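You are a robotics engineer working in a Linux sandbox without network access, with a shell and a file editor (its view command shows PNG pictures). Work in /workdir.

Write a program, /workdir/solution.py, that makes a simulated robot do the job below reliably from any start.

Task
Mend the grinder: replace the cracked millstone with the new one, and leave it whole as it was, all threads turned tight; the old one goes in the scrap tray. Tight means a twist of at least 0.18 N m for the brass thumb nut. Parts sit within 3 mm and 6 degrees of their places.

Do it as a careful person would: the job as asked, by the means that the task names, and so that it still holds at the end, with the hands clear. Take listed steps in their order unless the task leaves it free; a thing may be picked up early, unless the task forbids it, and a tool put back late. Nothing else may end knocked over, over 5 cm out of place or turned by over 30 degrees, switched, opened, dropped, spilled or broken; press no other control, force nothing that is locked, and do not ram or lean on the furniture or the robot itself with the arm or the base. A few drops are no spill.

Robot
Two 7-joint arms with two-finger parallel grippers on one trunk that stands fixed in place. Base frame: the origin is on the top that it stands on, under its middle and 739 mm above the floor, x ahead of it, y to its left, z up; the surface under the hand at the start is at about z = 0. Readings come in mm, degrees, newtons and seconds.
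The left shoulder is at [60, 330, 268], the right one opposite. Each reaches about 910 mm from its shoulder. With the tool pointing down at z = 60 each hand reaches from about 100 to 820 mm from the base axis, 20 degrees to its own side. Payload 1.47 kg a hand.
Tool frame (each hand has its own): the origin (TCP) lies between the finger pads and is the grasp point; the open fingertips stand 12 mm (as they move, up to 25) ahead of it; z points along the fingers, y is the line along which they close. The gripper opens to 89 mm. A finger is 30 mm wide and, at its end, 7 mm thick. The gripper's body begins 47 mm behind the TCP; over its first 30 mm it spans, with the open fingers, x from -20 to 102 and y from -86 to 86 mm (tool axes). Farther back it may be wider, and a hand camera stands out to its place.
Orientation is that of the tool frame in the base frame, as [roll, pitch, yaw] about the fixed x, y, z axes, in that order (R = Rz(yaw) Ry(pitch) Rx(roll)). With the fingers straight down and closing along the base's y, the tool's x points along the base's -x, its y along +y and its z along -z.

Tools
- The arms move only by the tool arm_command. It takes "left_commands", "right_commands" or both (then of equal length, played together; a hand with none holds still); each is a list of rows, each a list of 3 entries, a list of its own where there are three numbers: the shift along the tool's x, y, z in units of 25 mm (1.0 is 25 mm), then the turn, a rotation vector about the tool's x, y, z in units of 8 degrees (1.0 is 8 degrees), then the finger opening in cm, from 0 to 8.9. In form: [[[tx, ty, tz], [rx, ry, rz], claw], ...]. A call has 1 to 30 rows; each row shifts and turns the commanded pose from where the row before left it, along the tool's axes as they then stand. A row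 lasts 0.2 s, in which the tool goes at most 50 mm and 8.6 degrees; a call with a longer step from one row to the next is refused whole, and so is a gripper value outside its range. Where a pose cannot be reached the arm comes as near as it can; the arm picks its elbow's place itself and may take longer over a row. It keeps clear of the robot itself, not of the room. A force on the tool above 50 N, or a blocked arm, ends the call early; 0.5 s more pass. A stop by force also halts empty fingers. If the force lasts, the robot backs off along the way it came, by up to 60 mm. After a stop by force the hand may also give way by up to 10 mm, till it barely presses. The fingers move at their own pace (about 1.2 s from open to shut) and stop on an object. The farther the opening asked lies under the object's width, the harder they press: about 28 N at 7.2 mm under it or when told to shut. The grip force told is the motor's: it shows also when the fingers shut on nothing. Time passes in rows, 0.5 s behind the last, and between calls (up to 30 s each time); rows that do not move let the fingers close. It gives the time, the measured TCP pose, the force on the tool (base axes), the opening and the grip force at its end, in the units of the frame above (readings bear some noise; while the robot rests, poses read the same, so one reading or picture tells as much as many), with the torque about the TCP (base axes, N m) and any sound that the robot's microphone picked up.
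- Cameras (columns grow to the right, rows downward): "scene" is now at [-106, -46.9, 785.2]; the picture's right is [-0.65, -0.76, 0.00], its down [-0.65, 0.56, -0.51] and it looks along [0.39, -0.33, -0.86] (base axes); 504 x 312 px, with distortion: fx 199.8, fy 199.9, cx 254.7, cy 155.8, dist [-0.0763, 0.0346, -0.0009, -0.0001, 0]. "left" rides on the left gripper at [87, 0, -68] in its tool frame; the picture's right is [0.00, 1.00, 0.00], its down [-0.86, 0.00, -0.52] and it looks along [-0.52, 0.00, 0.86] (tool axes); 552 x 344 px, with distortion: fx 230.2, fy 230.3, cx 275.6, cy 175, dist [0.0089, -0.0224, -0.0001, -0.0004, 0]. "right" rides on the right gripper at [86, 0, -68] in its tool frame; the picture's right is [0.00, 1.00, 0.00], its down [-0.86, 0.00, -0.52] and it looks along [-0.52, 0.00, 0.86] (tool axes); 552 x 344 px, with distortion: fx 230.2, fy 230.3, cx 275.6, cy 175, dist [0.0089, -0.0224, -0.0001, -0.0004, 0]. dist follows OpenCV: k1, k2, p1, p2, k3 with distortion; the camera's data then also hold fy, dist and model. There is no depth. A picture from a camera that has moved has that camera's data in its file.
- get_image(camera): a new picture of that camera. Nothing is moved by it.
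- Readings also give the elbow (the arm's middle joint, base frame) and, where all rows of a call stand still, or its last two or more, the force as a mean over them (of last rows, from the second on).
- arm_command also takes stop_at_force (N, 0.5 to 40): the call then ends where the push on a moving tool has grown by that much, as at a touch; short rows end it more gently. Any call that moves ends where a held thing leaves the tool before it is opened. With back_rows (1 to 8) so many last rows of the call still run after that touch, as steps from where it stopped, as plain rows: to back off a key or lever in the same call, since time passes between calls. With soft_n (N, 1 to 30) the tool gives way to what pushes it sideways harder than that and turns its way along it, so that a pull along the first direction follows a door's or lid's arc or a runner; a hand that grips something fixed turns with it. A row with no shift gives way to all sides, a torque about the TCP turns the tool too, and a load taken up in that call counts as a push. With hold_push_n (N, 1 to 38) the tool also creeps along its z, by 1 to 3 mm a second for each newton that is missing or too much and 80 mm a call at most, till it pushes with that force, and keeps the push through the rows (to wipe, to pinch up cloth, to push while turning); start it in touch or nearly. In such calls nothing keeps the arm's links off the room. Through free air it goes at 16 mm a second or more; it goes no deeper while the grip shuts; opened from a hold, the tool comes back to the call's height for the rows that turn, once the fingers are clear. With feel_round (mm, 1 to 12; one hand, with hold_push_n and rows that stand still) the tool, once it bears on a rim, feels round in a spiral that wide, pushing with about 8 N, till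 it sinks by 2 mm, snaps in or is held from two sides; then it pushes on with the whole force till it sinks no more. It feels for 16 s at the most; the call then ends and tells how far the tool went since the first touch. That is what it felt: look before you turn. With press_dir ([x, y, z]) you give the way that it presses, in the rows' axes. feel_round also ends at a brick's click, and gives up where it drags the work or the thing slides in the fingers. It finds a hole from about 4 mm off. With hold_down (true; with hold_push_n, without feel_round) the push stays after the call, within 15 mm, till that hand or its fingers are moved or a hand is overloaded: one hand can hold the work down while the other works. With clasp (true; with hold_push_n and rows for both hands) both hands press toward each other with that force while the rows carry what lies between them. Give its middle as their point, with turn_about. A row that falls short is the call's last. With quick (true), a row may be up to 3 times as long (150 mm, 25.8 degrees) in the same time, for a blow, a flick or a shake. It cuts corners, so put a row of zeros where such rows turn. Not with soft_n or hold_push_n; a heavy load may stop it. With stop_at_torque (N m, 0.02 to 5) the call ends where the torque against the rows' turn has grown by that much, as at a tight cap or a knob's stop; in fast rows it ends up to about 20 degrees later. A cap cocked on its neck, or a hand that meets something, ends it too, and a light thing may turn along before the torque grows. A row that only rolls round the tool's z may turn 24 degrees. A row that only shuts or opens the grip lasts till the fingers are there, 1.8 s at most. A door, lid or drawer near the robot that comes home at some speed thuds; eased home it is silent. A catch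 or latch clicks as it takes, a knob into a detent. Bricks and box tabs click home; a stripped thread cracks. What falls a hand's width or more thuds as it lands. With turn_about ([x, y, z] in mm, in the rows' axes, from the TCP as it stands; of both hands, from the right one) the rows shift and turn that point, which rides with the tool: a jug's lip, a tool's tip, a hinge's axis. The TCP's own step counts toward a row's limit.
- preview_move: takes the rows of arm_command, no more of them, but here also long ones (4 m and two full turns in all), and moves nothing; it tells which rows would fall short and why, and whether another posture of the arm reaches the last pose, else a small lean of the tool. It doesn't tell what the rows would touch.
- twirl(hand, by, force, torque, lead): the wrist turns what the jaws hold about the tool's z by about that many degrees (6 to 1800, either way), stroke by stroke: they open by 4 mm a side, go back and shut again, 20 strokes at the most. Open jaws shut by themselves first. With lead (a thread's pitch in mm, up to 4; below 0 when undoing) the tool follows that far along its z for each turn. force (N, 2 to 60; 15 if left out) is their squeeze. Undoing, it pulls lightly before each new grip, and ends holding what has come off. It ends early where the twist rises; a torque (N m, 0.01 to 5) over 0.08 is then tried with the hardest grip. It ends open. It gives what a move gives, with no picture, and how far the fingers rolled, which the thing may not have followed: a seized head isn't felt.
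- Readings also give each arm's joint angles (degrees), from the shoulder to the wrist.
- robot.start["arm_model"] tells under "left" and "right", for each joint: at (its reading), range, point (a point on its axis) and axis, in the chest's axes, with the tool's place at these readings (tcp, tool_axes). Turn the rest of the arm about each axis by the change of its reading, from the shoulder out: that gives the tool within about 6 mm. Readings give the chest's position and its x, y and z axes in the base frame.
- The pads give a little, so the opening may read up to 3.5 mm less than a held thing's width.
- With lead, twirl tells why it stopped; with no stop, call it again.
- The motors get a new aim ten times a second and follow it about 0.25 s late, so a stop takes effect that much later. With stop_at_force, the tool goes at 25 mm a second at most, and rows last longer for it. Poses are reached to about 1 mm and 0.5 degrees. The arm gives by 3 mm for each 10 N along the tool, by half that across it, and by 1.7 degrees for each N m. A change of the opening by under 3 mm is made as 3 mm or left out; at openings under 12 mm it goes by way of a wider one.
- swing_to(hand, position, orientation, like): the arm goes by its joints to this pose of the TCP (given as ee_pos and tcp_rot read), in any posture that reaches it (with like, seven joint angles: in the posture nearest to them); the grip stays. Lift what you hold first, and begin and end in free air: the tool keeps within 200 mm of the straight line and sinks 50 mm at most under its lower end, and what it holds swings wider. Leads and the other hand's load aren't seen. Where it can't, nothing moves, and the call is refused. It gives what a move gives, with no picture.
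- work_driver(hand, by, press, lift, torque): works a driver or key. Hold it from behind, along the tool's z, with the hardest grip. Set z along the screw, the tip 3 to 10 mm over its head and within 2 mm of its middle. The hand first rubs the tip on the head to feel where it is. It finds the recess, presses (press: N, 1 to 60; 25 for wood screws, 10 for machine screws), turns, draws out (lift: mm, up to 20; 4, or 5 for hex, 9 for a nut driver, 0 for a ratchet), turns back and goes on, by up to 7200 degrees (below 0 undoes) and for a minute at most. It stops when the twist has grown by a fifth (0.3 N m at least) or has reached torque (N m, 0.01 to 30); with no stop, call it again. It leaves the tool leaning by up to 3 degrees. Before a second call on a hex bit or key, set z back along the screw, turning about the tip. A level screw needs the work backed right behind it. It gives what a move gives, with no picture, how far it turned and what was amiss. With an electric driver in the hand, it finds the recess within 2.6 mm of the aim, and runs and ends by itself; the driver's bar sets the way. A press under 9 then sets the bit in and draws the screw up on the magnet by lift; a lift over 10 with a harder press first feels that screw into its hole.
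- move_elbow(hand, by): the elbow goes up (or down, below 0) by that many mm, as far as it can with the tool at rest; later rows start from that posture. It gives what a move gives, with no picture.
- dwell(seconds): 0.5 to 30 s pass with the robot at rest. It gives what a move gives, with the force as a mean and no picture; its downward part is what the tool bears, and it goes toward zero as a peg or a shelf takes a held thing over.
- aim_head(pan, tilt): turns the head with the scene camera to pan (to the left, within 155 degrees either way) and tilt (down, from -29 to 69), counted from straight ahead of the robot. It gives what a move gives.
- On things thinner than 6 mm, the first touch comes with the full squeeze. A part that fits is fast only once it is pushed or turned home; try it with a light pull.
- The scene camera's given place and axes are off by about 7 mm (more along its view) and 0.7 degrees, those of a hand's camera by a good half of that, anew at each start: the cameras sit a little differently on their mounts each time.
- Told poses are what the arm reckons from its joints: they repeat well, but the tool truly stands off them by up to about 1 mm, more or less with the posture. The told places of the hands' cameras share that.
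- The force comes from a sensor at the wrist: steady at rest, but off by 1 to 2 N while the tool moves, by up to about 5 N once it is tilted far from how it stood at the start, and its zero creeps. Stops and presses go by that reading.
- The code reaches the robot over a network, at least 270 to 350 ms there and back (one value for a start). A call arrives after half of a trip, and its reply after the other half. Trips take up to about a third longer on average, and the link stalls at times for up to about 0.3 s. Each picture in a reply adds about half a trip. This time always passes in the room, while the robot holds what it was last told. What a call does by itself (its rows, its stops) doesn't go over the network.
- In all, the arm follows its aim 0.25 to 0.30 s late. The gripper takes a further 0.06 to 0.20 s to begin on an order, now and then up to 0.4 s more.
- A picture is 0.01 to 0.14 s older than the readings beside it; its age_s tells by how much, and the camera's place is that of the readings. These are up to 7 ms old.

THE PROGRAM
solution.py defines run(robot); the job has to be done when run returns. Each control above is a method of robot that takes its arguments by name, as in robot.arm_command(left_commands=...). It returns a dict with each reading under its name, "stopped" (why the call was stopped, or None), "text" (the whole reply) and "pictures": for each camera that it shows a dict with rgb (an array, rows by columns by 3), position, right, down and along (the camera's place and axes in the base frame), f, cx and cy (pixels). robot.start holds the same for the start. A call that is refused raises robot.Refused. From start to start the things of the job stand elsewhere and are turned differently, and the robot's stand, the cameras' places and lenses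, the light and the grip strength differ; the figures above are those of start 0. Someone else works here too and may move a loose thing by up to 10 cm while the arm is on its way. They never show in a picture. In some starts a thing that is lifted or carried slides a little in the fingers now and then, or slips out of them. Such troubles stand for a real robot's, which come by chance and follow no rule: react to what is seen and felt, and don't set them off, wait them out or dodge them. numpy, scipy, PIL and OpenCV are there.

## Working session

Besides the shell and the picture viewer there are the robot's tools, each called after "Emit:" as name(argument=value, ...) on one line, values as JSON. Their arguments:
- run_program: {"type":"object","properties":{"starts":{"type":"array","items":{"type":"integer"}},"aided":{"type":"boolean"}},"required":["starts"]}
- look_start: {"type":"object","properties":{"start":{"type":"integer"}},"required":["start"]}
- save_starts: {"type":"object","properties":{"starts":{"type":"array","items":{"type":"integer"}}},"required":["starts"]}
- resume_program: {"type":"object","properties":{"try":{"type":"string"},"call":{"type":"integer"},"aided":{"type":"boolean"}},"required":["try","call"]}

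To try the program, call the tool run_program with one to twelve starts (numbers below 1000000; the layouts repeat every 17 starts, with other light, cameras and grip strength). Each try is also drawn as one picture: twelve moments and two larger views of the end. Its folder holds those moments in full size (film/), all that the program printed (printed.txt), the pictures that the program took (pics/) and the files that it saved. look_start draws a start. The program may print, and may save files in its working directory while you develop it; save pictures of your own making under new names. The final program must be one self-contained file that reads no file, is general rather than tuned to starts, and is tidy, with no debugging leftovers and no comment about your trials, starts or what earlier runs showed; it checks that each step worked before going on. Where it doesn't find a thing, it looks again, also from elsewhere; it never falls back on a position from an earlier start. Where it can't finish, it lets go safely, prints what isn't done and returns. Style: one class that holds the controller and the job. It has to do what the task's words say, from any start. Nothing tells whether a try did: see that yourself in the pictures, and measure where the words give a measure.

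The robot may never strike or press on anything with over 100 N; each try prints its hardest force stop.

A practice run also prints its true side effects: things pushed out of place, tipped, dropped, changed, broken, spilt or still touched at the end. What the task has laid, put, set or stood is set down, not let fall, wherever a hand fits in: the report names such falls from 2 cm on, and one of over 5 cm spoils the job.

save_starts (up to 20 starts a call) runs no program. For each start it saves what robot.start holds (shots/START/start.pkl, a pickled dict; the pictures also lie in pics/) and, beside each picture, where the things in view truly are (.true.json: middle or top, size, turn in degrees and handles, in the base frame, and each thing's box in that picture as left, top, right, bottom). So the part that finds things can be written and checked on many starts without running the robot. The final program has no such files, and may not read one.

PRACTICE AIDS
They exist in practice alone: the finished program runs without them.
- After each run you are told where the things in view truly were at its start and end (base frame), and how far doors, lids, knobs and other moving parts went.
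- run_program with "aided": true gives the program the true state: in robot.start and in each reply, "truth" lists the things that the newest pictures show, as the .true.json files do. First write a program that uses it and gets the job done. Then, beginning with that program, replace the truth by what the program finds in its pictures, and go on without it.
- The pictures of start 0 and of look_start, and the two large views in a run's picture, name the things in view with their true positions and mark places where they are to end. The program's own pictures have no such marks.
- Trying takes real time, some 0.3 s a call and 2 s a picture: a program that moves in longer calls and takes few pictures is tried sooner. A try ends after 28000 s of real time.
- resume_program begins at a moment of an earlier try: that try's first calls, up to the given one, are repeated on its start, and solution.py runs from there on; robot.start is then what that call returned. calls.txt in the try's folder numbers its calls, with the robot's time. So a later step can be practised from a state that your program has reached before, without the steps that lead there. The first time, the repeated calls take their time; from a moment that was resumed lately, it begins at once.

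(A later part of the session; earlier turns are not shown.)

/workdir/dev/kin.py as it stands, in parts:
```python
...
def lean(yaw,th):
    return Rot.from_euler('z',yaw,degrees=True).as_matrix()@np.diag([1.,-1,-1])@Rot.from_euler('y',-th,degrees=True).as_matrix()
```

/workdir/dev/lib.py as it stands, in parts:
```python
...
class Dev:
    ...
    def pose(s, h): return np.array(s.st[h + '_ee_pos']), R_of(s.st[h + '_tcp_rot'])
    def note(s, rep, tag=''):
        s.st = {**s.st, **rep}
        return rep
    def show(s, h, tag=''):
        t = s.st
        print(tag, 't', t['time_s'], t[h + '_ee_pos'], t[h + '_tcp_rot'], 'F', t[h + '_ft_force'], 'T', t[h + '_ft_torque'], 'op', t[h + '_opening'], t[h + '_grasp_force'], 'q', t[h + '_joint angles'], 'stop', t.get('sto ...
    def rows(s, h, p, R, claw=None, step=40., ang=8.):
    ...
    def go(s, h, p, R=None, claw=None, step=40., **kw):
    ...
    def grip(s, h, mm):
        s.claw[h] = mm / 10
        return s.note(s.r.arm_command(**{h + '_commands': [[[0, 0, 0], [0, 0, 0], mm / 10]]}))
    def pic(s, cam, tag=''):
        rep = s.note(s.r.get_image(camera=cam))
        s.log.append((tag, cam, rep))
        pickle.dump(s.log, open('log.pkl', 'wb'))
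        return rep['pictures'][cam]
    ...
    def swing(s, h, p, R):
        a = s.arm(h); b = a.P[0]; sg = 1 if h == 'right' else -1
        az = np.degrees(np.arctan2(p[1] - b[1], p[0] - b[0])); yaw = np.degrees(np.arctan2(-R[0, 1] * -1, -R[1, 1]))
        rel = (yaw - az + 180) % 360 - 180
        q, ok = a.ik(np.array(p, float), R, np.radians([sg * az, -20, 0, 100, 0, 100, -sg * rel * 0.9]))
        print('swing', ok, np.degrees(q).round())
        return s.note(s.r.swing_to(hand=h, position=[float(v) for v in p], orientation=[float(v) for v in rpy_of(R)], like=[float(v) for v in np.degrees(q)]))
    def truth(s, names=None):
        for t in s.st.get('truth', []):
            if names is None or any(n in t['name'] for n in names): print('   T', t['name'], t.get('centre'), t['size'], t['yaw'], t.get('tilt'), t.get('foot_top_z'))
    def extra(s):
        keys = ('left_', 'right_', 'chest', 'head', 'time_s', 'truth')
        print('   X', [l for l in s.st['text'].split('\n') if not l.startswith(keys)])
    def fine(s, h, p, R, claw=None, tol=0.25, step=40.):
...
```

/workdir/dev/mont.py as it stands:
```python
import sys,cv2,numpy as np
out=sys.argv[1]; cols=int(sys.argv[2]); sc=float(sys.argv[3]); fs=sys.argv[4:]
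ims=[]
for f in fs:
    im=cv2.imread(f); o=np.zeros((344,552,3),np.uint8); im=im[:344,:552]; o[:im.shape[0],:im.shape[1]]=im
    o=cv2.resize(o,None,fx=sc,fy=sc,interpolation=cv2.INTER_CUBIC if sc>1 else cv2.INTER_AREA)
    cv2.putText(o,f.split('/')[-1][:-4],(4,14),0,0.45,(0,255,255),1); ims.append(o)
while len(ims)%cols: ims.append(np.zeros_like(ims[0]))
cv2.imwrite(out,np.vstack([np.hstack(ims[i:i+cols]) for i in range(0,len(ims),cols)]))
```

```bash
cd /workdir; tail -4 runs/004_start1/calls.txt; python3 - <<'E'
import pickle
l=pickle.load(open('runs/004_start1/log.pkl','rb'))
print(l[0][2]['text'])
E
cat > dev/e3.py <<'E'
def stroke(d, h, deg, claw_hold, claw_open, lead=0.0):
    n = int(np.ceil(abs(deg) / 24))
    z = [0, 0, 0]
    rows = [[z, z, claw_hold]] + [[z, [0, 0, deg / n / 8], claw_hold]] * n + [[z, z, claw_hold]]
    d.claw[h] = claw_hold
    d.note(d.r.arm_command(**{h + '_commands': rows})); d.show(h, 'turned')

def run(robot):
    d = Dev(robot); h = 'left'; o = 'right'
    g = np.array([205., 120, 0]); Z = np.array([0, 0, 1.])
    d.swing(h, g + Z * 246, lean(-55 - 100, 0)) if False else None
    z = [0, 0, 0]
    d.note(robot.arm_command(left_commands=[[z, [0, 0, 3], 4.2]] * 13 + [[z, z, 4.2]])); d.show(h, 'back')
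    for k in range(4):
        d.fine(h, g + Z * 245, lean(-155, 0), claw=4.0)
        d.show(h, 'start')
        stroke(d, h, -200, 2.0, 4.0)
        p, R = d.pose(h)
        d.go(h, p + Z * 3, stop_at_force=4); d.note(robot.dwell(seconds=0.5)); d.show(h, 'pulled')
        d.pic(o, 'obs twirl'); d.truth(['nut', 'crank'])
        if d.st[h + '_ft_force'][2] > -2: break
        d.go(h, p)
        d.note(robot.arm_command(left_commands=[[z, z, 4.0]] + [[z, [0, 0, 200 / 9 / 8], 4.0]] * 9 + [[z, z, 4.0]])); d.show(h, 'back')
    else: return
    d.claw[h] = 2.0
    p, R = d.pose(h)
    d.go(h, p + Z * 30); d.show(h, 'lifted'); d.pic(h, 'nut lifted'); d.truth(['nut'])
    d.go(h, [300, 450, 280], lean(0, 0)); d.go(h, [300, 450, 40]); d.pic(h, 'nut over table')
    d.go(h, [300, 450, 20], stop_at_force=3); d.show(h, 'nut down')
    d.grip(h, 45); d.go(h, [300, 450, 100]); d.pic(h, 'nut on table'); d.truth(['nut'])
    d.go(h, [300, 450, 300]); d.go(h, g + Z * 300, lean(-90, 0)); d.pic(h, 'crank -90')
    d.go(h, g + Z * 260, lean(-45, 0)); d.pic(h, 'crank -45')
    d.go(h, g + Z * 245, lean(0, 0)); d.pic(h, 'crank 0'); d.truth(['crank'])
    d.go(h, g + Z * 260 + [-50, 0, 0], lean(0, -25)); d.pic(h, 'crank top')
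E
cat dev/kin.py dev/lib.py dev/e3.py > solution.py
```

```text
20 182.7 s get_image
21 184.4 s arm_command
22 252.0 s twirl
23 252.4 s get_image
taken
```

Emit:
resume_program(try="004_start1", call=23, aided=true)

```text
start 1: the program ran to its end; ended at 297 s after 26 calls; force stops 0; side effects: none; picture: runs/005_start1/film.png
truly, at the start (base frame, mm): new millstone middle [279.0, -9.0, 9.0], turned -13.0 degrees; grey runner stone middle [205.0, 120.0, 112.0], turned -90.0 degrees; stone cover middle [205.0, 120.0, 116.0], turned -90.0 degrees; grinder hopper middle [205.0, 120.0, 163.0], turned -90.0 degrees; grinder crank middle [205.0, 82.0, 219.0], turned -90.0 degrees; brass thumb nut middle [205.0, 120.0, 219.0], turned -90.0 degrees; scrap top [186.0, -175.0, 4.0], turned -106.0 degrees; grinder leaflet middle [545.0, -140.0, 133.0], turned -102.0 degrees; grinder base middle [205.0, 120.0, 109.0], turned -90.0 degrees; scrap tray middle [186.0, -175.0, 11.0], turned -106.0 degrees
truly, at the end (base frame, mm): new millstone middle [279.0, -9.0, 9.0], turned -13.0 degrees; stone cover middle [204.0, 122.0, 116.0], turned -90.0 degrees; grinder hopper middle [204.0, 122.0, 163.0], turned -90.0 degrees; grinder crank middle [204.0, 83.0, 216.0], turned -90.0 degrees; brass thumb nut middle [204.0, 122.0, 225.0], turned 67.0 degrees; scrap top [186.0, -175.0, 4.0], turned -106.0 degrees; grinder base middle [204.0, 122.0, 109.0], turned -90.0 degrees; scrap tray middle [186.0, -175.0, 11.0], turned -106.0 degrees; grinder leaflet middle [545.0, -140.0, 133.0], turned -102.0 degrees
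back t 256.3 [204.6, 120.1, 245.0] [-179.6, -0.4, -152.0] F [-0.2, -0.3, -0.6] T [0.03, -0.05, -0.01] op 42.0 0.1 q [61.9, -46.0, -5.3, 151.6, -3.6, 73.9, -92.9] stop None
      fine 0 [-0.3 -0.1  0.1] 0.22 None
      fine 1 [-0.3  0.   0.1] 0.32 None
      fine 2 [ 0.9 -0.5 -0.3] 0.25 None
start t 261.1 [205.9, 119.5, 244.7] [179.9, 0.1, -154.8] F [-0.1, 0.0, -0.2] T [-0.01, -0.02, -0.02] op 38.8 0.2 q [62.5, -45.2, -5.7, 151.1, -4.2, 74.1, -95.1] stop None
turned t 265.3 [205.3, 120.2, 244.5] [-180.0, -0.1, 44.9] F [-1.3, 0.9, 0.1] T [-0.01, -0.06, 0.01] op 27.3 23.6 q [10.3, -55.9, 33.1, 149.7, 27.0, 82.3, 71.4] stop None
pulled t 268.0 [205.3, 120.2, 244.5] [-180.0, -0.1, 44.9] F [-0.4, -0.3, -0.3] T [0.0, -0.06, 0.02] op 27.3 23.6 q [10.3, -55.9, 33.0, 149.7, 27.0, 82.3, 71.4] stop None
   T grinder crank [205.0, 81.0, 216.0] [94.0, 22.0, 40.0] -90.0 6 [191.0, 240.0]
   T brass thumb nut [205.0, 120.0, 225.0] [28.0, 28.0, 16.0] 75.0 0 [217.0, 233.0]
lifted t 269.9 [205.9, 119.9, 276.1] [179.6, -0.3, 44.9] F [-0.1, -0.1, -0.3] T [-0.01, -0.04, -0.01] op 17.8 1.4 q [9.7, -55.7, 30.8, 144.9, 24.9, 86.4, 71.7] stop stopped in row 1 (left hand): the held thing left the tool; the commanded pose is now the measured one
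   T brass thumb nut [204.0, 122.0, 225.0] [28.0, 28.0, 16.0] 67.0 0 [217.0, 233.0]
nut down t 278.8 [300.6, 450.0, 25.2] [-180.0, 0.0, 0.1] F [-0.8, -0.2, 1.1] T [-0.02, -0.08, -0.01] op 19.9 0.3 q [13.6, -13.4, -47.5, 168.6, -26.4, 22.7, -8.4] stop stopped in row 1 (left hand): the force on the tool changed by as much as was asked; the commanded pose now lies on the row's line, as far along as the tool got
   T brass thumb nut [204.0, 122.0, 225.0] [28.0, 28.0, 16.0] 67.0 0 [217.0, 233.0]
   T grinder crank [204.0, 83.0, 216.0] [94.0, 22.0, 40.0] -90.0 5 [191.0, 240.0]
```

```bash
cd /workdir; cat runs/005_start1/printed.txt | head -30
```

```text
back t 256.3 [204.6, 120.1, 245.0] [-179.6, -0.4, -152.0] F [-0.2, -0.3, -0.6] T [0.03, -0.05, -0.01] op 42.0 0.1 q [61.9, -46.0, -5.3, 151.6, -3.6, 73.9, -92.9] stop None
      fine 0 [-0.3 -0.1  0.1] 0.22 None
      fine 1 [-0.3  0.   0.1] 0.32 None
      fine 2 [ 0.9 -0.5 -0.3] 0.25 None
start t 261.1 [205.9, 119.5, 244.7] [179.9, 0.1, -154.8] F [-0.1, 0.0, -0.2] T [-0.01, -0.02, -0.02] op 38.8 0.2 q [62.5, -45.2, -5.7, 151.1, -4.2, 74.1, -95.1] stop None
turned t 265.3 [205.3, 120.2, 244.5] [-180.0, -0.1, 44.9] F [-1.3, 0.9, 0.1] T [-0.01, -0.06, 0.01] op 27.3 23.6 q [10.3, -55.9, 33.1, 149.7, 27.0, 82.3, 71.4] stop None
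pulled t 268.0 [205.3, 120.2, 244.5] [-180.0, -0.1, 44.9] F [-0.4, -0.3, -0.3] T [0.0, -0.06, 0.02] op 27.3 23.6 q [10.3, -55.9, 33.0, 149.7, 27.0, 82.3, 71.4] stop None
   T grinder crank [205.0, 81.0, 216.0] [94.0, 22.0, 40.0] -90.0 6 [191.0, 240.0]
   T brass thumb nut [205.0, 120.0, 225.0] [28.0, 28.0, 16.0] 75.0 0 [217.0, 233.0]
lifted t 269.9 [205.9, 119.9, 276.1] [179.6, -0.3, 44.9] F [-0.1, -0.1, -0.3] T [-0.01, -0.04, -0.01] op 17.8 1.4 q [9.7, -55.7, 30.8, 144.9, 24.9, 86.4, 71.7] stop stopped in row 1 (left hand): the held thing left the tool; the commanded pose is now the measured one
   T brass thumb nut [204.0, 122.0, 225.0] [28.0, 28.0, 16.0] 67.0 0 [217.0, 233.0]
nut down t 278.8 [300.6, 450.0, 25.2] [-180.0, 0.0, 0.1] F [-0.8, -0.2, 1.1] T [-0.02, -0.08, -0.01] op 19.9 0.3 q [13.6, -13.4, -47.5, 168.6, -26.4, 22.7, -8.4] stop stopped in row 1 (left hand): the force on the tool changed by as much as was asked; the commanded pose now lies on the row's line, as far along as the tool got
   T brass thumb nut [204.0, 122.0, 225.0] [28.0, 28.0, 16.0] 67.0 0 [217.0, 233.0]
   T grinder crank [204.0, 83.0, 216.0] [94.0, 22.0, 40.0] -90.0 5 [191.0, 240.0]
```

```bash
cd /workdir; tail -26 runs/005_start1/calls.txt | head -12; ls runs/005_start1/pics/*.png; python3 dev/mont.py view/b.png 2 1.5 $(ls runs/005_start1/pics/*.png | tail -8 | sed -n '1p;2p;5p;6p;7p;8p')
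```

```text
24 256.3 s arm_command
25 258.0 s arm_command
26 259.5 s arm_command
27 261.1 s arm_command
28 265.3 s arm_command
29 266.7 s arm_command
30 268.0 s dwell
31 268.4 s get_image
32 269.9 s arm_command
33 270.2 s get_image
34 273.9 s arm_command
35 276.4 s arm_command
runs/005_start1/pics/033_right.png
runs/005_start1/pics/042_right.png
runs/005_start1/pics/044_left.png
runs/005_start1/pics/047_left.png
runs/005_start1/pics/052_left.png
runs/005_start1/pics/055_left.png
runs/005_start1/pics/057_left.png
runs/005_start1/pics/059_left.png
runs/005_start1/pics/061_left.png
```

View /workdir/view/b.png

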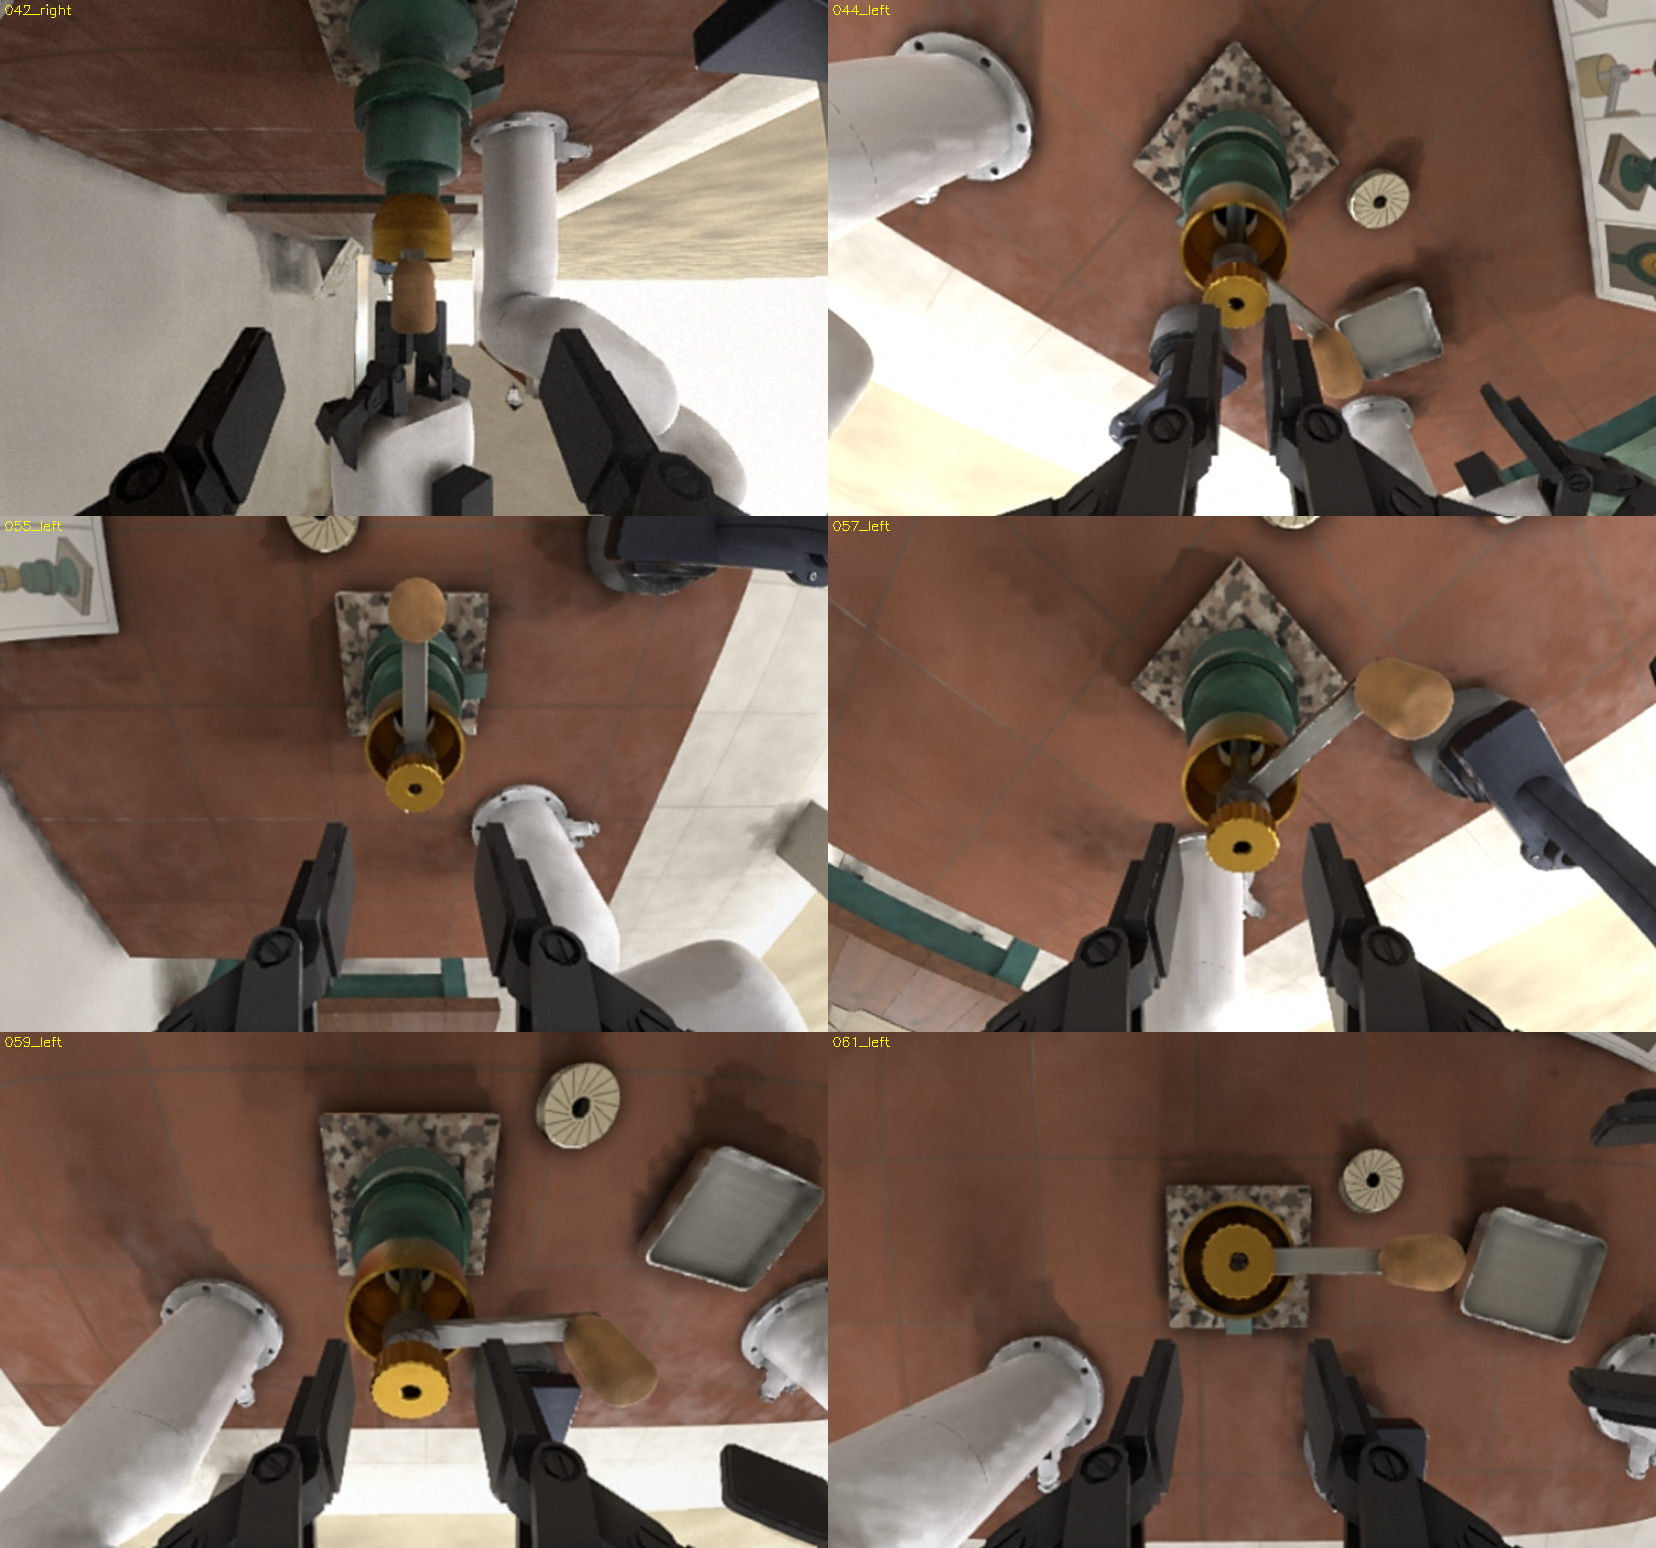

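```bash
cd /workdir; cat > dev/e3.py <<'E'
def run(robot):
    d = Dev(robot); h = 'left'; o = 'right'
    g = np.array([205., 120, 0]); Z = np.array([0, 0, 1.])
    z = [0, 0, 0]
    d.note(robot.arm_command(left_commands=[[z, [0, 0, 3], 4.2]] * 13 + [[z, z, 4.2]])); d.show(h, 'back')
    d.go(h, g + Z * 245, lean(-155, 0))
    d.pic(h); d.truth(['nut'])
    d.grip(h, 0); d.show(h, 'grip')
    for k in range(5):
        d.note(robot.arm_command(left_commands=[[z, [0, 0, -1], 0]] * 6 + [[z, z, 0]] * 2)); d.show(h, 'turn'); d.extra()
        d.pic(h); d.truth(['nut', 'base'])
        p, R = d.pose(h)
        d.go(h, p + Z * 3, stop_at_force=4); d.show(h, 'pulled'); d.extra()
        d.pic(h); d.truth(['nut', 'base'])
        if not d.st['stopped'] and d.pose(h)[0][2] > p[2] + 2.5: break
E
cat dev/kin.py dev/lib.py dev/e3.py > solution.py
```

```text
(no output)
```

Emit:
resume_program(try="004_start1", call=23, aided=true)

```text
start 1: the program ran to its end; ended at 285 s after 24 calls; force stops 0; side effects: pm nut is still touched; picture: runs/006_start1/film.png
truly, at the start (base frame, mm): new millstone middle [279.0, -9.0, 9.0], turned -13.0 degrees; grey runner stone middle [205.0, 120.0, 112.0], turned -90.0 degrees; stone cover middle [205.0, 120.0, 116.0], turned -90.0 degrees; grinder hopper middle [205.0, 120.0, 163.0], turned -90.0 degrees; grinder crank middle [205.0, 82.0, 219.0], turned -90.0 degrees; brass thumb nut middle [205.0, 120.0, 219.0], turned -90.0 degrees; scrap top [186.0, -175.0, 4.0], turned -106.0 degrees; grinder leaflet middle [545.0, -140.0, 133.0], turned -102.0 degrees; grinder base middle [205.0, 120.0, 109.0], turned -90.0 degrees; scrap tray middle [186.0, -175.0, 11.0], turned -106.0 degrees
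truly, at the end (base frame, mm): new millstone middle [279.0, -9.0, 9.0], turned -13.0 degrees; grey runner stone middle [205.0, 120.0, 112.0], turned -90.0 degrees; stone cover middle [205.0, 120.0, 116.0], turned -90.0 degrees; grinder hopper middle [205.0, 120.0, 163.0], turned -90.0 degrees; grinder crank middle [205.0, 81.0, 216.0], turned -90.0 degrees; brass thumb nut middle [205.0, 120.0, 225.0], turned 76.0 degrees; scrap top [186.0, -175.0, 4.0], turned -106.0 degrees; grinder base middle [205.0, 120.0, 109.0], turned -90.0 degrees; scrap tray middle [186.0, -175.0, 11.0], turned -106.0 degrees; grinder leaflet middle [545.0, -140.0, 133.0], turned -102.0 degrees
 lies on the row's line, as far along as the tool got"]
   T brass thumb nut [205.0, 120.0, 225.0] [28.0, 28.0, 16.0] 76.0 0 [217.0, 233.0]
   T grinder base [205.0, 120.0, 109.0] [140.0, 140.0, 218.0] -90.0 0 [0.0, 218.0]
turn t 277.1 [205.0, 119.9, 244.4] [179.9, -0.1, 36.7] F [-0.2, 0.1, -0.5] T [0.0, -0.04, -0.1] op 27.6 27.6 q [12.5, -54.9, 31.7, 149.9, 25.8, 81.3, 64.7] stop None
   X ["left joints allow a turn about the tool's z of: [350.0, -140.0]"]
   T brass thumb nut [205.0, 120.0, 225.0] [28.0, 28.0, 16.0] 76.0 0 [217.0, 233.0]
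   T grinder base [205.0, 120.0, 109.0] [140.0, 140.0, 218.0] -90.0 0 [0.0, 218.0]
pulled t 279.0 [205.0, 119.9, 244.4] [179.9, -0.1, 36.7] F [-0.2, -0.2, -0.5] T [0.01, -0.04, -0.06] op 27.6 27.9 q [12.5, -54.9, 31.7, 149.9, 25.8, 81.4, 64.7] stop stopped in row 1 (left hand): the force on the tool changed by as much as was asked; the commanded pose now lies on the row's line, as far along as the tool got
   X ["left joints allow a turn about the tool's z of: [350.0, -140.0]", "stopped in row 1 (left hand): the force on the tool changed by as much as was asked; the commanded pose now lies on the row's line, as far along as the tool got"]
   T brass thumb nut [205.0, 120.0, 225.0] [28.0, 28.0, 16.0] 76.0 0 [217.0, 233.0]
   T grinder base [205.0, 120.0, 109.0] [140.0, 140.0, 218.0] -90.0 0 [0.0, 218.0]
turn t 282.0 [205.0, 119.6, 244.3] [-180.0, -0.1, 84.8] F [-0.5, -1.3, -0.2] T [0.03, -0.07, -0.06] op 27.6 28.3 q [0.4, -61.7, 38.7, 148.7, 33.3, 87.2, 104.1] stop None
   X ["left joints allow a turn about the tool's z of: [360.0, -90.0]"]
   T brass thumb nut [205.0, 120.0, 225.0] [28.0, 28.0, 16.0] 76.0 0 [217.0, 233.0]
   T grinder base [205.0, 120.0, 109.0] [140.0, 140.0, 218.0] -90.0 0 [0.0, 218.0]
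pulled t 283.9 [205.0, 119.6, 244.3] [-180.0, -0.1, 84.8] F [-0.3, -0.7, -0.3] T [0.01, -0.06, -0.04] op 27.6 27.7 q [0.4, -61.7, 38.7, 148.7, 33.3, 87.2, 104.1] stop stopped in row 1 (left hand): the force on the tool changed by as much as was asked; the commanded pose now lies on the row's line, as far along as the tool got
   X ["left joints allow a turn about the tool's z of: [360.0, -90.0]", "stopped in row 1 (left hand): the force on the tool changed by as much as was asked; the commanded pose now lies on the row's line, as far along as the tool got"]
   T brass thumb nut [205.0, 120.0, 225.0] [28.0, 28.0, 16.0] 76.0 0 [217.0, 233.0]
   T grinder base [205.0, 120.0, 109.0] [140.0, 140.0, 218.0] -90.0 0 [0.0, 218.0]
```

```bash
cd /workdir; cat runs/006_start1/printed.txt | head -14
```

```text
back t 256.3 [204.6, 120.1, 245.0] [-179.6, -0.4, -152.0] F [-0.2, -0.3, -0.6] T [0.03, -0.05, -0.01] op 42.0 0.1 q [61.9, -46.0, -5.3, 151.6, -3.6, 73.9, -92.9] stop None
   T brass thumb nut [205.0, 120.0, 225.0] [28.0, 28.0, 16.0] 74.0 0 [217.0, 233.0]
grip t 259.9 [204.6, 120.2, 245.1] [179.8, 0.0, -154.8] F [-1.0, 1.4, 0.4] T [0.04, -0.05, -0.02] op 28.0 27.8 q [62.6, -45.4, -5.6, 151.1, -4.2, 74.4, -95.0] stop None
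turn t 262.4 [204.8, 119.4, 244.8] [179.8, 0.0, -107.4] F [-1.2, -2.2, -0.4] T [-0.02, -0.02, -0.19] op 28.0 28.0 q [50.1, -45.2, 4.2, 151.1, 3.2, 74.2, -55.3] stop None
   X ["left joints allow a turn about the tool's z of: [200.0, -290.0]"]
   T brass thumb nut [205.0, 120.0, 225.0] [28.0, 28.0, 16.0] 76.0 0 [217.0, 233.0]
   T grinder base [205.0, 120.0, 109.0] [140.0, 140.0, 218.0] -90.0 0 [0.0, 218.0]
pulled t 264.3 [204.9, 119.4, 244.8] [179.7, 0.0, -107.4] F [-0.4, -0.7, -0.3] T [0.01, -0.05, -0.05] op 28.0 27.7 q [50.1, -45.1, 4.1, 151.1, 3.2, 74.3, -55.3] stop stopped in row 1 (left hand): the force on the tool changed by as much as was asked; the commanded pose now lies on the row's line, as far along as the tool got
   X ["left joints allow a turn about the tool's z of: [200.0, -290.0]", "stopped in row 1 (left hand): the force on the tool changed by as much as was asked; the commanded pose now lies on the row's line, as far along as the tool got"]
   T brass thumb nut [205.0, 120.0, 225.0] [28.0, 28.0, 16.0] 76.0 0 [217.0, 233.0]
   T grinder base [205.0, 120.0, 109.0] [140.0, 140.0, 218.0] -90.0 0 [0.0, 218.0]
turn t 267.3 [205.2, 119.6, 244.7] [-180.0, 0.3, -59.5] F [0.5, 0.0, -0.4] T [-0.04, -0.02, -0.22] op 28.0 27.2 q [37.5, -46.5, 14.0, 150.8, 10.4, 75.3, -15.0] stop None
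   X ["left joints allow a turn about the tool's z of: [250.0, -240.0]"]
   T brass thumb nut [205.0, 120.0, 225.0] [28.0, 28.0, 16.0] 76.0 0 [217.0, 233.0]
```

```bash
cd /workdir; cat > dev/e3.py <<'E'
def run(robot):
    d = Dev(robot); h = 'left'; o = 'right'
    g = np.array([205., 120, 0]); Z = np.array([0, 0, 1.])
    z = [0, 0, 0]
    d.note(robot.arm_command(left_commands=[[z, [0, 0, 3], 4.2]] * 10 + [[z, z, 4.2]])); d.show(h, 'back')
    d.go(h, g + Z * 244, lean(-80, 0))
    for k in range(3):
        rep = d.note(robot.twirl(hand=h, by=-120, force=45, lead=-1.0)); d.show(h, 'twirl'); d.extra()
        if k == 0: print(rep['text'][:1500], list(rep))
        d.pic(h); d.truth(['nut', 'base'])
        if d.st[h + '_grasp_force'] > 5: break
E
cat dev/kin.py dev/lib.py dev/e3.py > solution.py
```

```text
(no output)
```

Emit:
resume_program(try="004_start1", call=23, aided=true)

```text
start 1: the program ran to its end; ended at 324 s after 8 calls; force stops 0; side effects: none; picture: runs/007_start1/film.png
truly, at the start (base frame, mm): new millstone middle [279.0, -9.0, 9.0], turned -13.0 degrees; grey runner stone middle [205.0, 120.0, 112.0], turned -90.0 degrees; stone cover middle [205.0, 120.0, 116.0], turned -90.0 degrees; grinder hopper middle [205.0, 120.0, 163.0], turned -90.0 degrees; grinder crank middle [205.0, 82.0, 219.0], turned -90.0 degrees; brass thumb nut middle [205.0, 120.0, 219.0], turned -90.0 degrees; scrap top [186.0, -175.0, 4.0], turned -106.0 degrees; grinder leaflet middle [545.0, -140.0, 133.0], turned -102.0 degrees; grinder base middle [205.0, 120.0, 109.0], turned -90.0 degrees; scrap tray middle [186.0, -175.0, 11.0], turned -106.0 degrees
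truly, at the end (base frame, mm): new millstone middle [279.0, -9.0, 9.0], turned -13.0 degrees; grey runner stone middle [205.0, 120.0, 112.0], turned -90.0 degrees; stone cover middle [205.0, 120.0, 116.0], turned -90.0 degrees; grinder hopper middle [205.0, 120.0, 163.0], turned -90.0 degrees; grinder crank middle [205.0, 81.0, 216.0], turned -90.0 degrees; brass thumb nut middle [205.0, 120.0, 225.0], turned 76.0 degrees; scrap top [186.0, -175.0, 4.0], turned -106.0 degrees; grinder base middle [205.0, 120.0, 109.0], turned -90.0 degrees; scrap tray middle [186.0, -175.0, 11.0], turned -106.0 degrees; grinder leaflet middle [545.0, -140.0, 133.0], turned -102.0 degrees
-0.01] op 42.0 0.1 q [43.3, -46.4, 9.3, 151.4, 7.4, 74.5, -32.4] stop None
twirl t 275.9 [204.9, 119.8, 242.8] [-180.0, 0.1, 42.9] F [-0.3, -0.3, -0.3] T [0.03, -0.06, -0.01] op 39.9 0.1 q [11.2, -55.5, 32.6, 150.0, 26.8, 81.7, 69.9] stop None
   X ['fingers rolled: -120.0', 'strokes: 3']
time_s: 275.9
left_ee_pos: [204.9, 119.8, 242.8]
left_tcp_rot: [-180.0, 0.1, 42.9]
left_ft_force: [-0.3, -0.3, -0.3]
left_mean force: [-0.32, -0.27, -0.36]
left_ft_torque: [0.03, -0.06, -0.01]
left_opening: 39.9
left_grasp_force: 0.1
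left_joint angles: [11.2, -55.5, 32.6, 150.0, 26.8, 81.7, 69.9]
left_elbow: [-158.1, 344.0, 470.9]
right_ee_pos: [205.1, -20.3, 240.7]
right_tcp_rot: [179.7, 55.0, -90.3]
right_ft_force: [-0.8, 1.0, 0.1]
right_mean force: [-0.7, 0.95, 0.14]
right_ft_torque: [-0.13, -0.04, -0.14]
right_opening: 88.9
right_grasp_force: 0.1
right_joint angles: [67.2, -56.6, -9.7, 175.8, 58.6, 20.8, 99.6]
right_elbow: [-15.9, -533.0, 471.9]
chest position: [0.1, 0.0, 267.9]
chest axes: [[1.0, 0.0, 0.0], [0.0, 1.0, 0.0], [0.0, 0.0, 1.0]]
head pan, tilt: [-10.9, 67.3]
fingers rolled: -120.0
strokes: 3 ['stopped', 'text', 'time_s', 'left_ee_pos', 'left_tcp_rot', 'left_ft_force', 'left_mean force', 'left_ft_torque', 'left_opening', 'left_grasp_force', 'left_joint angles', 'left_elbow', 'right_ee_pos', 'right_tcp_rot', 'right_ft_force', 'right_mean force', 'right_ft_torque', 'right_opening', 'right_grasp_force', 'right_joint angles', 'right_elbow', 'chest position', 'chest axes', 'head pan, tilt', 'fingers rolled', 'strokes', 'truth', 'pictures']
   T brass thumb nut [205.0, 120.0, 225.0] [28.0, 28.0, 16.0] 75.0 0 [217.0, 233.0]
   T grinder base [205.0, 120.0, 109.0] [140.0, 140.0, 218.0] -90.0 0 [0.0, 218.0]
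twirl t 295.7 [204.7, 120.0, 242.6] [-179.8, 0.0, 161.7] F [-0.3, -0.3, -0.1] T [0.02, -0.06, -0.01] op 40.9 0.1 q [-18.2, -76.9, 44.7, 147.0, 44.5, 100.8, 166.5] stop None
   X ['fingers rolled: -120.0', 'strokes: 3']
   T brass thumb nut [205.0, 120.0, 225.0] [28.0, 28.0, 16.0] 76.0 0 [217.0, 233.0]
   T grinder base [205.0, 120.0, 109.0] [140.0, 140.0, 218.0] -90.0 0 [0.0, 218.0]
twirl t 323.7 [204.9, 119.9, 242.4] [-179.7, 0.0, 163.9] F [-0.2, -0.3, -0.5] T [0.02, -0.03, -0.02] op 41.6 0.2 q [-17.5, -76.1, 44.6, 147.1, 44.1, 100.1, 169.3] stop None
   X ['fingers rolled: -120.0', 'strokes: 3']
   T brass thumb nut [205.0, 120.0, 225.0] [28.0, 28.0, 16.0] 76.0 0 [217.0, 233.0]
   T grinder base [205.0, 120.0, 109.0] [140.0, 140.0, 218.0] -90.0 0 [0.0, 218.0]
```

```bash
cd /workdir; cat > dev/e3.py <<'E'
def run(robot):
    d = Dev(robot); h = 'left'; o = 'right'
    g = np.array([205., 120, 0]); Z = np.array([0, 0, 1.])
    z = [0, 0, 0]
    zz = 242
    for k in range(12):
        d.go(h, g + Z * zz, lean(-115, 0), claw=4.0)
        d.grip(h, 0)
        d.note(robot.arm_command(left_commands=[[z, [0, 0, -2.5], 0]] * 6 + [[z, z, 0]] * 2)); d.show(h, 'turn')
        p, R = d.pose(h)
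        d.go(h, p + Z * 3, stop_at_force=4); d.show(h, 'pulled')
        d.pic(h); d.truth(['nut'])
        if not d.st['stopped'] and d.pose(h)[0][2] > p[2] + 2.5: break
        zz += 1 / 3
        d.grip(h, 40)
E
sed -i "s/'stop', t.get('stopped'))/'stop', (t.get('stopped') or '')[:90])/" dev/lib.py
cat dev/kin.py dev/lib.py dev/e3.py > solution.py
```

```text
(no output)
```

Emit:
resume_program(try="003_start1", call=20, aided=true)

```text
start 1: the program ran to its end; ended at 274 s after 47 calls; force stops 0; side effects: pm nut on the floor; picture: runs/008_start1/film.png
truly, at the start (base frame, mm): new millstone middle [279.0, -9.0, 9.0], turned -13.0 degrees; grey runner stone middle [205.0, 120.0, 112.0], turned -90.0 degrees; stone cover middle [205.0, 120.0, 116.0], turned -90.0 degrees; grinder hopper middle [205.0, 120.0, 163.0], turned -90.0 degrees; grinder crank middle [205.0, 82.0, 219.0], turned -90.0 degrees; brass thumb nut middle [205.0, 120.0, 219.0], turned -90.0 degrees; scrap top [186.0, -175.0, 4.0], turned -106.0 degrees; grinder leaflet middle [545.0, -140.0, 133.0], turned -102.0 degrees; grinder base middle [205.0, 120.0, 109.0], turned -90.0 degrees; scrap tray middle [186.0, -175.0, 11.0], turned -106.0 degrees
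truly, at the end (base frame, mm): new millstone middle [279.0, -9.0, 9.0], turned -13.0 degrees; grey runner stone middle [205.0, 120.0, 112.0], turned -90.0 degrees; stone cover middle [205.0, 120.0, 116.0], turned -90.0 degrees; grinder hopper middle [205.0, 120.0, 163.0], turned -90.0 degrees; grinder crank middle [205.0, 81.0, 216.0], turned -90.0 degrees; scrap top [186.0, -175.0, 4.0], turned -106.0 degrees; grinder base middle [205.0, 120.0, 109.0], turned -90.0 degrees; scrap tray middle [186.0, -175.0, 11.0], turned -106.0 degrees; grinder leaflet middle [545.0, -140.0, 133.0], turned -102.0 degrees
w 1 (left hand): the force on the tool changed by as much as was asked; the c
   T brass thumb nut [205.0, 120.0, 224.0] [28.0, 28.0, 16.0] -92.0 0 [216.0, 232.0]
turn t 226.3 [205.1, 120.0, 243.0] [-179.9, 0.2, 5.1] F [-3.5, 1.4, 1.1] T [-0.2, 0.18, -0.04] op 25.9 27.7 q [26.4, -49.1, 22.3, 150.7, 17.2, 77.0, 42.5] stop 
pulled t 227.6 [205.1, 120.0, 243.0] [-179.9, 0.1, 5.1] F [-0.5, 0.5, -0.1] T [-0.04, 0.02, -0.02] op 25.9 28.1 q [26.5, -49.2, 22.3, 150.8, 17.2, 77.0, 42.5] stop stopped in row 1 (left hand): the force on the tool changed by as much as was asked; the c
   T brass thumb nut [205.0, 120.0, 224.0] [28.0, 28.0, 16.0] 28.0 0 [216.0, 232.0]
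turn t 238.0 [205.2, 119.9, 243.4] [-179.9, 0.1, 5.2] F [3.4, -0.7, -0.2] T [0.08, -0.1, -0.03] op 27.6 28.2 q [26.2, -49.3, 22.5, 150.7, 17.3, 77.0, 42.4] stop 
pulled t 239.4 [205.2, 119.9, 243.4] [-179.9, 0.1, 5.1] F [0.0, -0.9, -0.1] T [0.06, -0.07, 0.03] op 27.6 28.0 q [26.2, -49.3, 22.5, 150.7, 17.3, 77.0, 42.4] stop stopped in row 1 (left hand): the force on the tool changed by as much as was asked; the c
   T brass thumb nut [205.0, 120.0, 225.0] [28.0, 28.0, 16.0] 148.0 0 [217.0, 233.0]
turn t 249.3 [205.0, 120.0, 243.5] [-179.8, 0.2, 5.0] F [-3.9, 1.4, 0.9] T [-0.09, 0.09, -0.01] op 27.6 27.7 q [26.2, -49.2, 22.5, 150.6, 17.3, 77.2, 42.3] stop 
pulled t 250.7 [205.0, 120.0, 243.5] [-179.8, 0.2, 5.0] F [-1.0, 0.3, -0.4] T [-0.01, -0.04, 0.03] op 27.6 27.4 q [26.2, -49.2, 22.5, 150.6, 17.3, 77.2, 42.4] stop stopped in row 1 (left hand): the force on the tool changed by as much as was asked; the c
   T brass thumb nut [205.0, 120.0, 225.0] [28.0, 28.0, 16.0] -92.0 0 [217.0, 233.0]
turn t 260.9 [205.0, 120.3, 243.6] [179.9, -0.4, 5.0] F [4.1, -0.8, -0.2] T [-0.02, -0.12, -0.01] op 25.9 27.8 q [26.1, -50.0, 22.7, 151.1, 17.5, 76.8, 42.2] stop 
pulled t 262.0 [203.9, 120.5, 245.6] [180.0, -0.2, 4.9] F [-0.3, -0.3, -1.0] T [0.03, -0.05, 0.0] op 25.9 27.3 q [26.1, -50.0, 22.6, 150.7, 17.4, 77.5, 42.1] stop 
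   T brass thumb nut [203.0, 120.0, 228.0] [28.0, 28.0, 16.0] 28.0 0 [220.0, 236.0]
turn t 272.3 [205.0, 119.9, 245.1] [-180.0, -0.1, 5.0] F [-0.2, -0.1, -0.4] T [0.01, -0.05, -0.02] op 0.0 22.1 q [26.3, -49.6, 22.4, 150.6, 17.2, 77.2, 42.3] stop 
pulled t 273.4 [205.2, 119.8, 248.2] [-180.0, -0.1, 4.9] F [-0.5, -0.2, -0.3] T [0.02, -0.09, -0.01] op 0.0 21.2 q [26.2, -49.6, 22.2, 150.1, 17.1, 77.7, 42.3] stop 
   T brass thumb nut [-2645.0, -344.0, -743.0] [28.0, 28.0, 16.0] 11.0 180 [-751.0, -735.0]
```

```bash
cd /workdir; cat runs/008_start1/printed.txt | cut -c1-125
```

```text
turn t 191.0 [205.5, 120.0, 242.7] [179.9, 0.1, 5.4] F [0.8, 3.7, 1.2] T [0.03, -0.04, -0.02] op 25.9 28.2 q [26.4, -49.3, 22
pulled t 192.4 [205.5, 120.0, 242.7] [179.9, 0.1, 5.6] F [0.3, 0.2, -0.2] T [-0.02, -0.02, 0.02] op 25.9 28.0 q [26.4, -49.3,
   T brass thumb nut [205.0, 120.0, 223.0] [28.0, 28.0, 16.0] 29.0 0 [215.0, 231.0]
turn t 202.8 [204.2, 119.9, 243.0] [-179.9, -0.2, 5.3] F [-3.9, -3.0, 0.6] T [0.05, 0.04, -0.02] op 27.6 27.6 q [26.3, -49.7,
pulled t 204.1 [204.2, 119.8, 243.0] [-179.9, -0.2, 5.5] F [-0.3, -0.9, 0.1] T [0.07, -0.04, 0.02] op 27.6 27.6 q [26.3, -49.
   T brass thumb nut [205.0, 120.0, 224.0] [28.0, 28.0, 16.0] 149.0 0 [216.0, 232.0]
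turn t 214.5 [204.7, 119.9, 243.1] [180.0, 0.2, 5.2] F [-3.9, 0.7, 0.5] T [0.01, 0.04, -0.03] op 27.6 27.5 q [26.5, -49.3, 22
pulled t 215.9 [204.7, 120.0, 243.1] [179.8, 0.2, 5.3] F [-0.6, 0.0, -0.2] T [-0.04, 0.04, -0.01] op 27.6 27.6 q [26.5, -49.4
   T brass thumb nut [205.0, 120.0, 224.0] [28.0, 28.0, 16.0] -92.0 0 [216.0, 232.0]
turn t 226.3 [205.1, 120.0, 243.0] [-179.9, 0.2, 5.1] F [-3.5, 1.4, 1.1] T [-0.2, 0.18, -0.04] op 25.9 27.7 q [26.4, -49.1, 2
pulled t 227.6 [205.1, 120.0, 243.0] [-179.9, 0.1, 5.1] F [-0.5, 0.5, -0.1] T [-0.04, 0.02, -0.02] op 25.9 28.1 q [26.5, -49.
   T brass thumb nut [205.0, 120.0, 224.0] [28.0, 28.0, 16.0] 28.0 0 [216.0, 232.0]
turn t 238.0 [205.2, 119.9, 243.4] [-179.9, 0.1, 5.2] F [3.4, -0.7, -0.2] T [0.08, -0.1, -0.03] op 27.6 28.2 q [26.2, -49.3, 
pulled t 239.4 [205.2, 119.9, 243.4] [-179.9, 0.1, 5.1] F [0.0, -0.9, -0.1] T [0.06, -0.07, 0.03] op 27.6 28.0 q [26.2, -49.3
   T brass thumb nut [205.0, 120.0, 225.0] [28.0, 28.0, 16.0] 148.0 0 [217.0, 233.0]
turn t 249.3 [205.0, 120.0, 243.5] [-179.8, 0.2, 5.0] F [-3.9, 1.4, 0.9] T [-0.09, 0.09, -0.01] op 27.6 27.7 q [26.2, -49.2, 
pulled t 250.7 [205.0, 120.0, 243.5] [-179.8, 0.2, 5.0] F [-1.0, 0.3, -0.4] T [-0.01, -0.04, 0.03] op 27.6 27.4 q [26.2, -49.
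   T brass thumb nut [205.0, 120.0, 225.0] [28.0, 28.0, 16.0] -92.0 0 [217.0, 233.0]
turn t 260.9 [205.0, 120.3, 243.6] [179.9, -0.4, 5.0] F [4.1, -0.8, -0.2] T [-0.02, -0.12, -0.01] op 25.9 27.8 q [26.1, -50.0
pulled t 262.0 [203.9, 120.5, 245.6] [180.0, -0.2, 4.9] F [-0.3, -0.3, -1.0] T [0.03, -0.05, 0.0] op 25.9 27.3 q [26.1, -50.0
   T brass thumb nut [203.0, 120.0, 228.0] [28.0, 28.0, 16.0] 28.0 0 [220.0, 236.0]
turn t 272.3 [205.0, 119.9, 245.1] [-180.0, -0.1, 5.0] F [-0.2, -0.1, -0.4] T [0.01, -0.05, -0.02] op 0.0 22.1 q [26.3, -49.6
pulled t 273.4 [205.2, 119.8, 248.2] [-180.0, -0.1, 4.9] F [-0.5, -0.2, -0.3] T [0.02, -0.09, -0.01] op 0.0 21.2 q [26.2, -49
   T brass thumb nut [-2645.0, -344.0, -743.0] [28.0, 28.0, 16.0] 11.0 180 [-751.0, -735.0]
```

```bash
cd /workdir
grep -n -B1 -A2 "262.0" runs/008_start1/calls.txt; cat > dev/e4.py <<'E'
def run(robot):
    d = Dev(robot); h = 'left'; o = 'right'
    g = np.array([205., 120, 0]); Z = np.array([0, 0, 1.])
    d.claw[h] = 0
    p, R = d.pose(h)
    d.go(h, p + Z * 40); d.show(h, 'lifted'); d.pic(h, 'nut lifted'); d.truth(['nut'])
    d.note(robot.move_elbow(hand=h, by=200)); d.show(h, 'elbow'); d.extra()
    d.swing(h, [330, 480, 150], lean(30, 0)); d.show(h, 'swung'); d.go(h, [330, 480, 35]); d.pic(h, 'nut over table')
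    d.go(h, [330, 480, 20], stop_at_force=3); d.show(h, 'nut down')
    d.grip(h, 45); d.go(h, [330, 480, 100]); d.pic(h, 'nut on table'); d.truth(['nut'])
    d.go(h, [330, 400, 330], claw=8.9)
    d.swing(h, g + [70, -20, 320], lean(0, 45)); d.show(h)
    d.go(h, g + [60, -35, 225], lean(0, 58)); d.show(h); d.pic(h, 'crank side')
    d.go(h, g + [60, -35, 300], lean(0, 45))
    d.go(h, g + [-50, -20, 265], lean(0, -25)); d.pic(h, 'crank top'); d.truth(['crank'])
    d.go(h, g + [0, -35, 280], lean(-90, 0), claw=3.5); d.pic(h, 'crank above')
    d.fine(h, g + [0, -35, 221], lean(-90, 6)); d.show(h); d.pic(h, 'crank open')
    d.grip(h, 0); d.show(h, 'grip'); d.pic(h, 'crank grip'); d.truth(['crank'])
    p, R = d.pose(h)
    d.go(h, p + Z * 3, lean(-90, 0)); d.show(h, 'level'); d.pic(h); d.truth(['crank'])
    p, R = d.pose(h)
    d.go(h, p + Z * 40, stop_at_force=6); d.show(h, 'lift'); d.pic(h); d.pic(o); d.truth(['crank'])
E
cat dev/kin.py dev/lib.py dev/e4.py > solution.py
```

```text
59-59 260.9 s arm_command
60:60 262.0 s arm_command
61-61 262.4 s get_image
62-62 264.1 s arm_command
```

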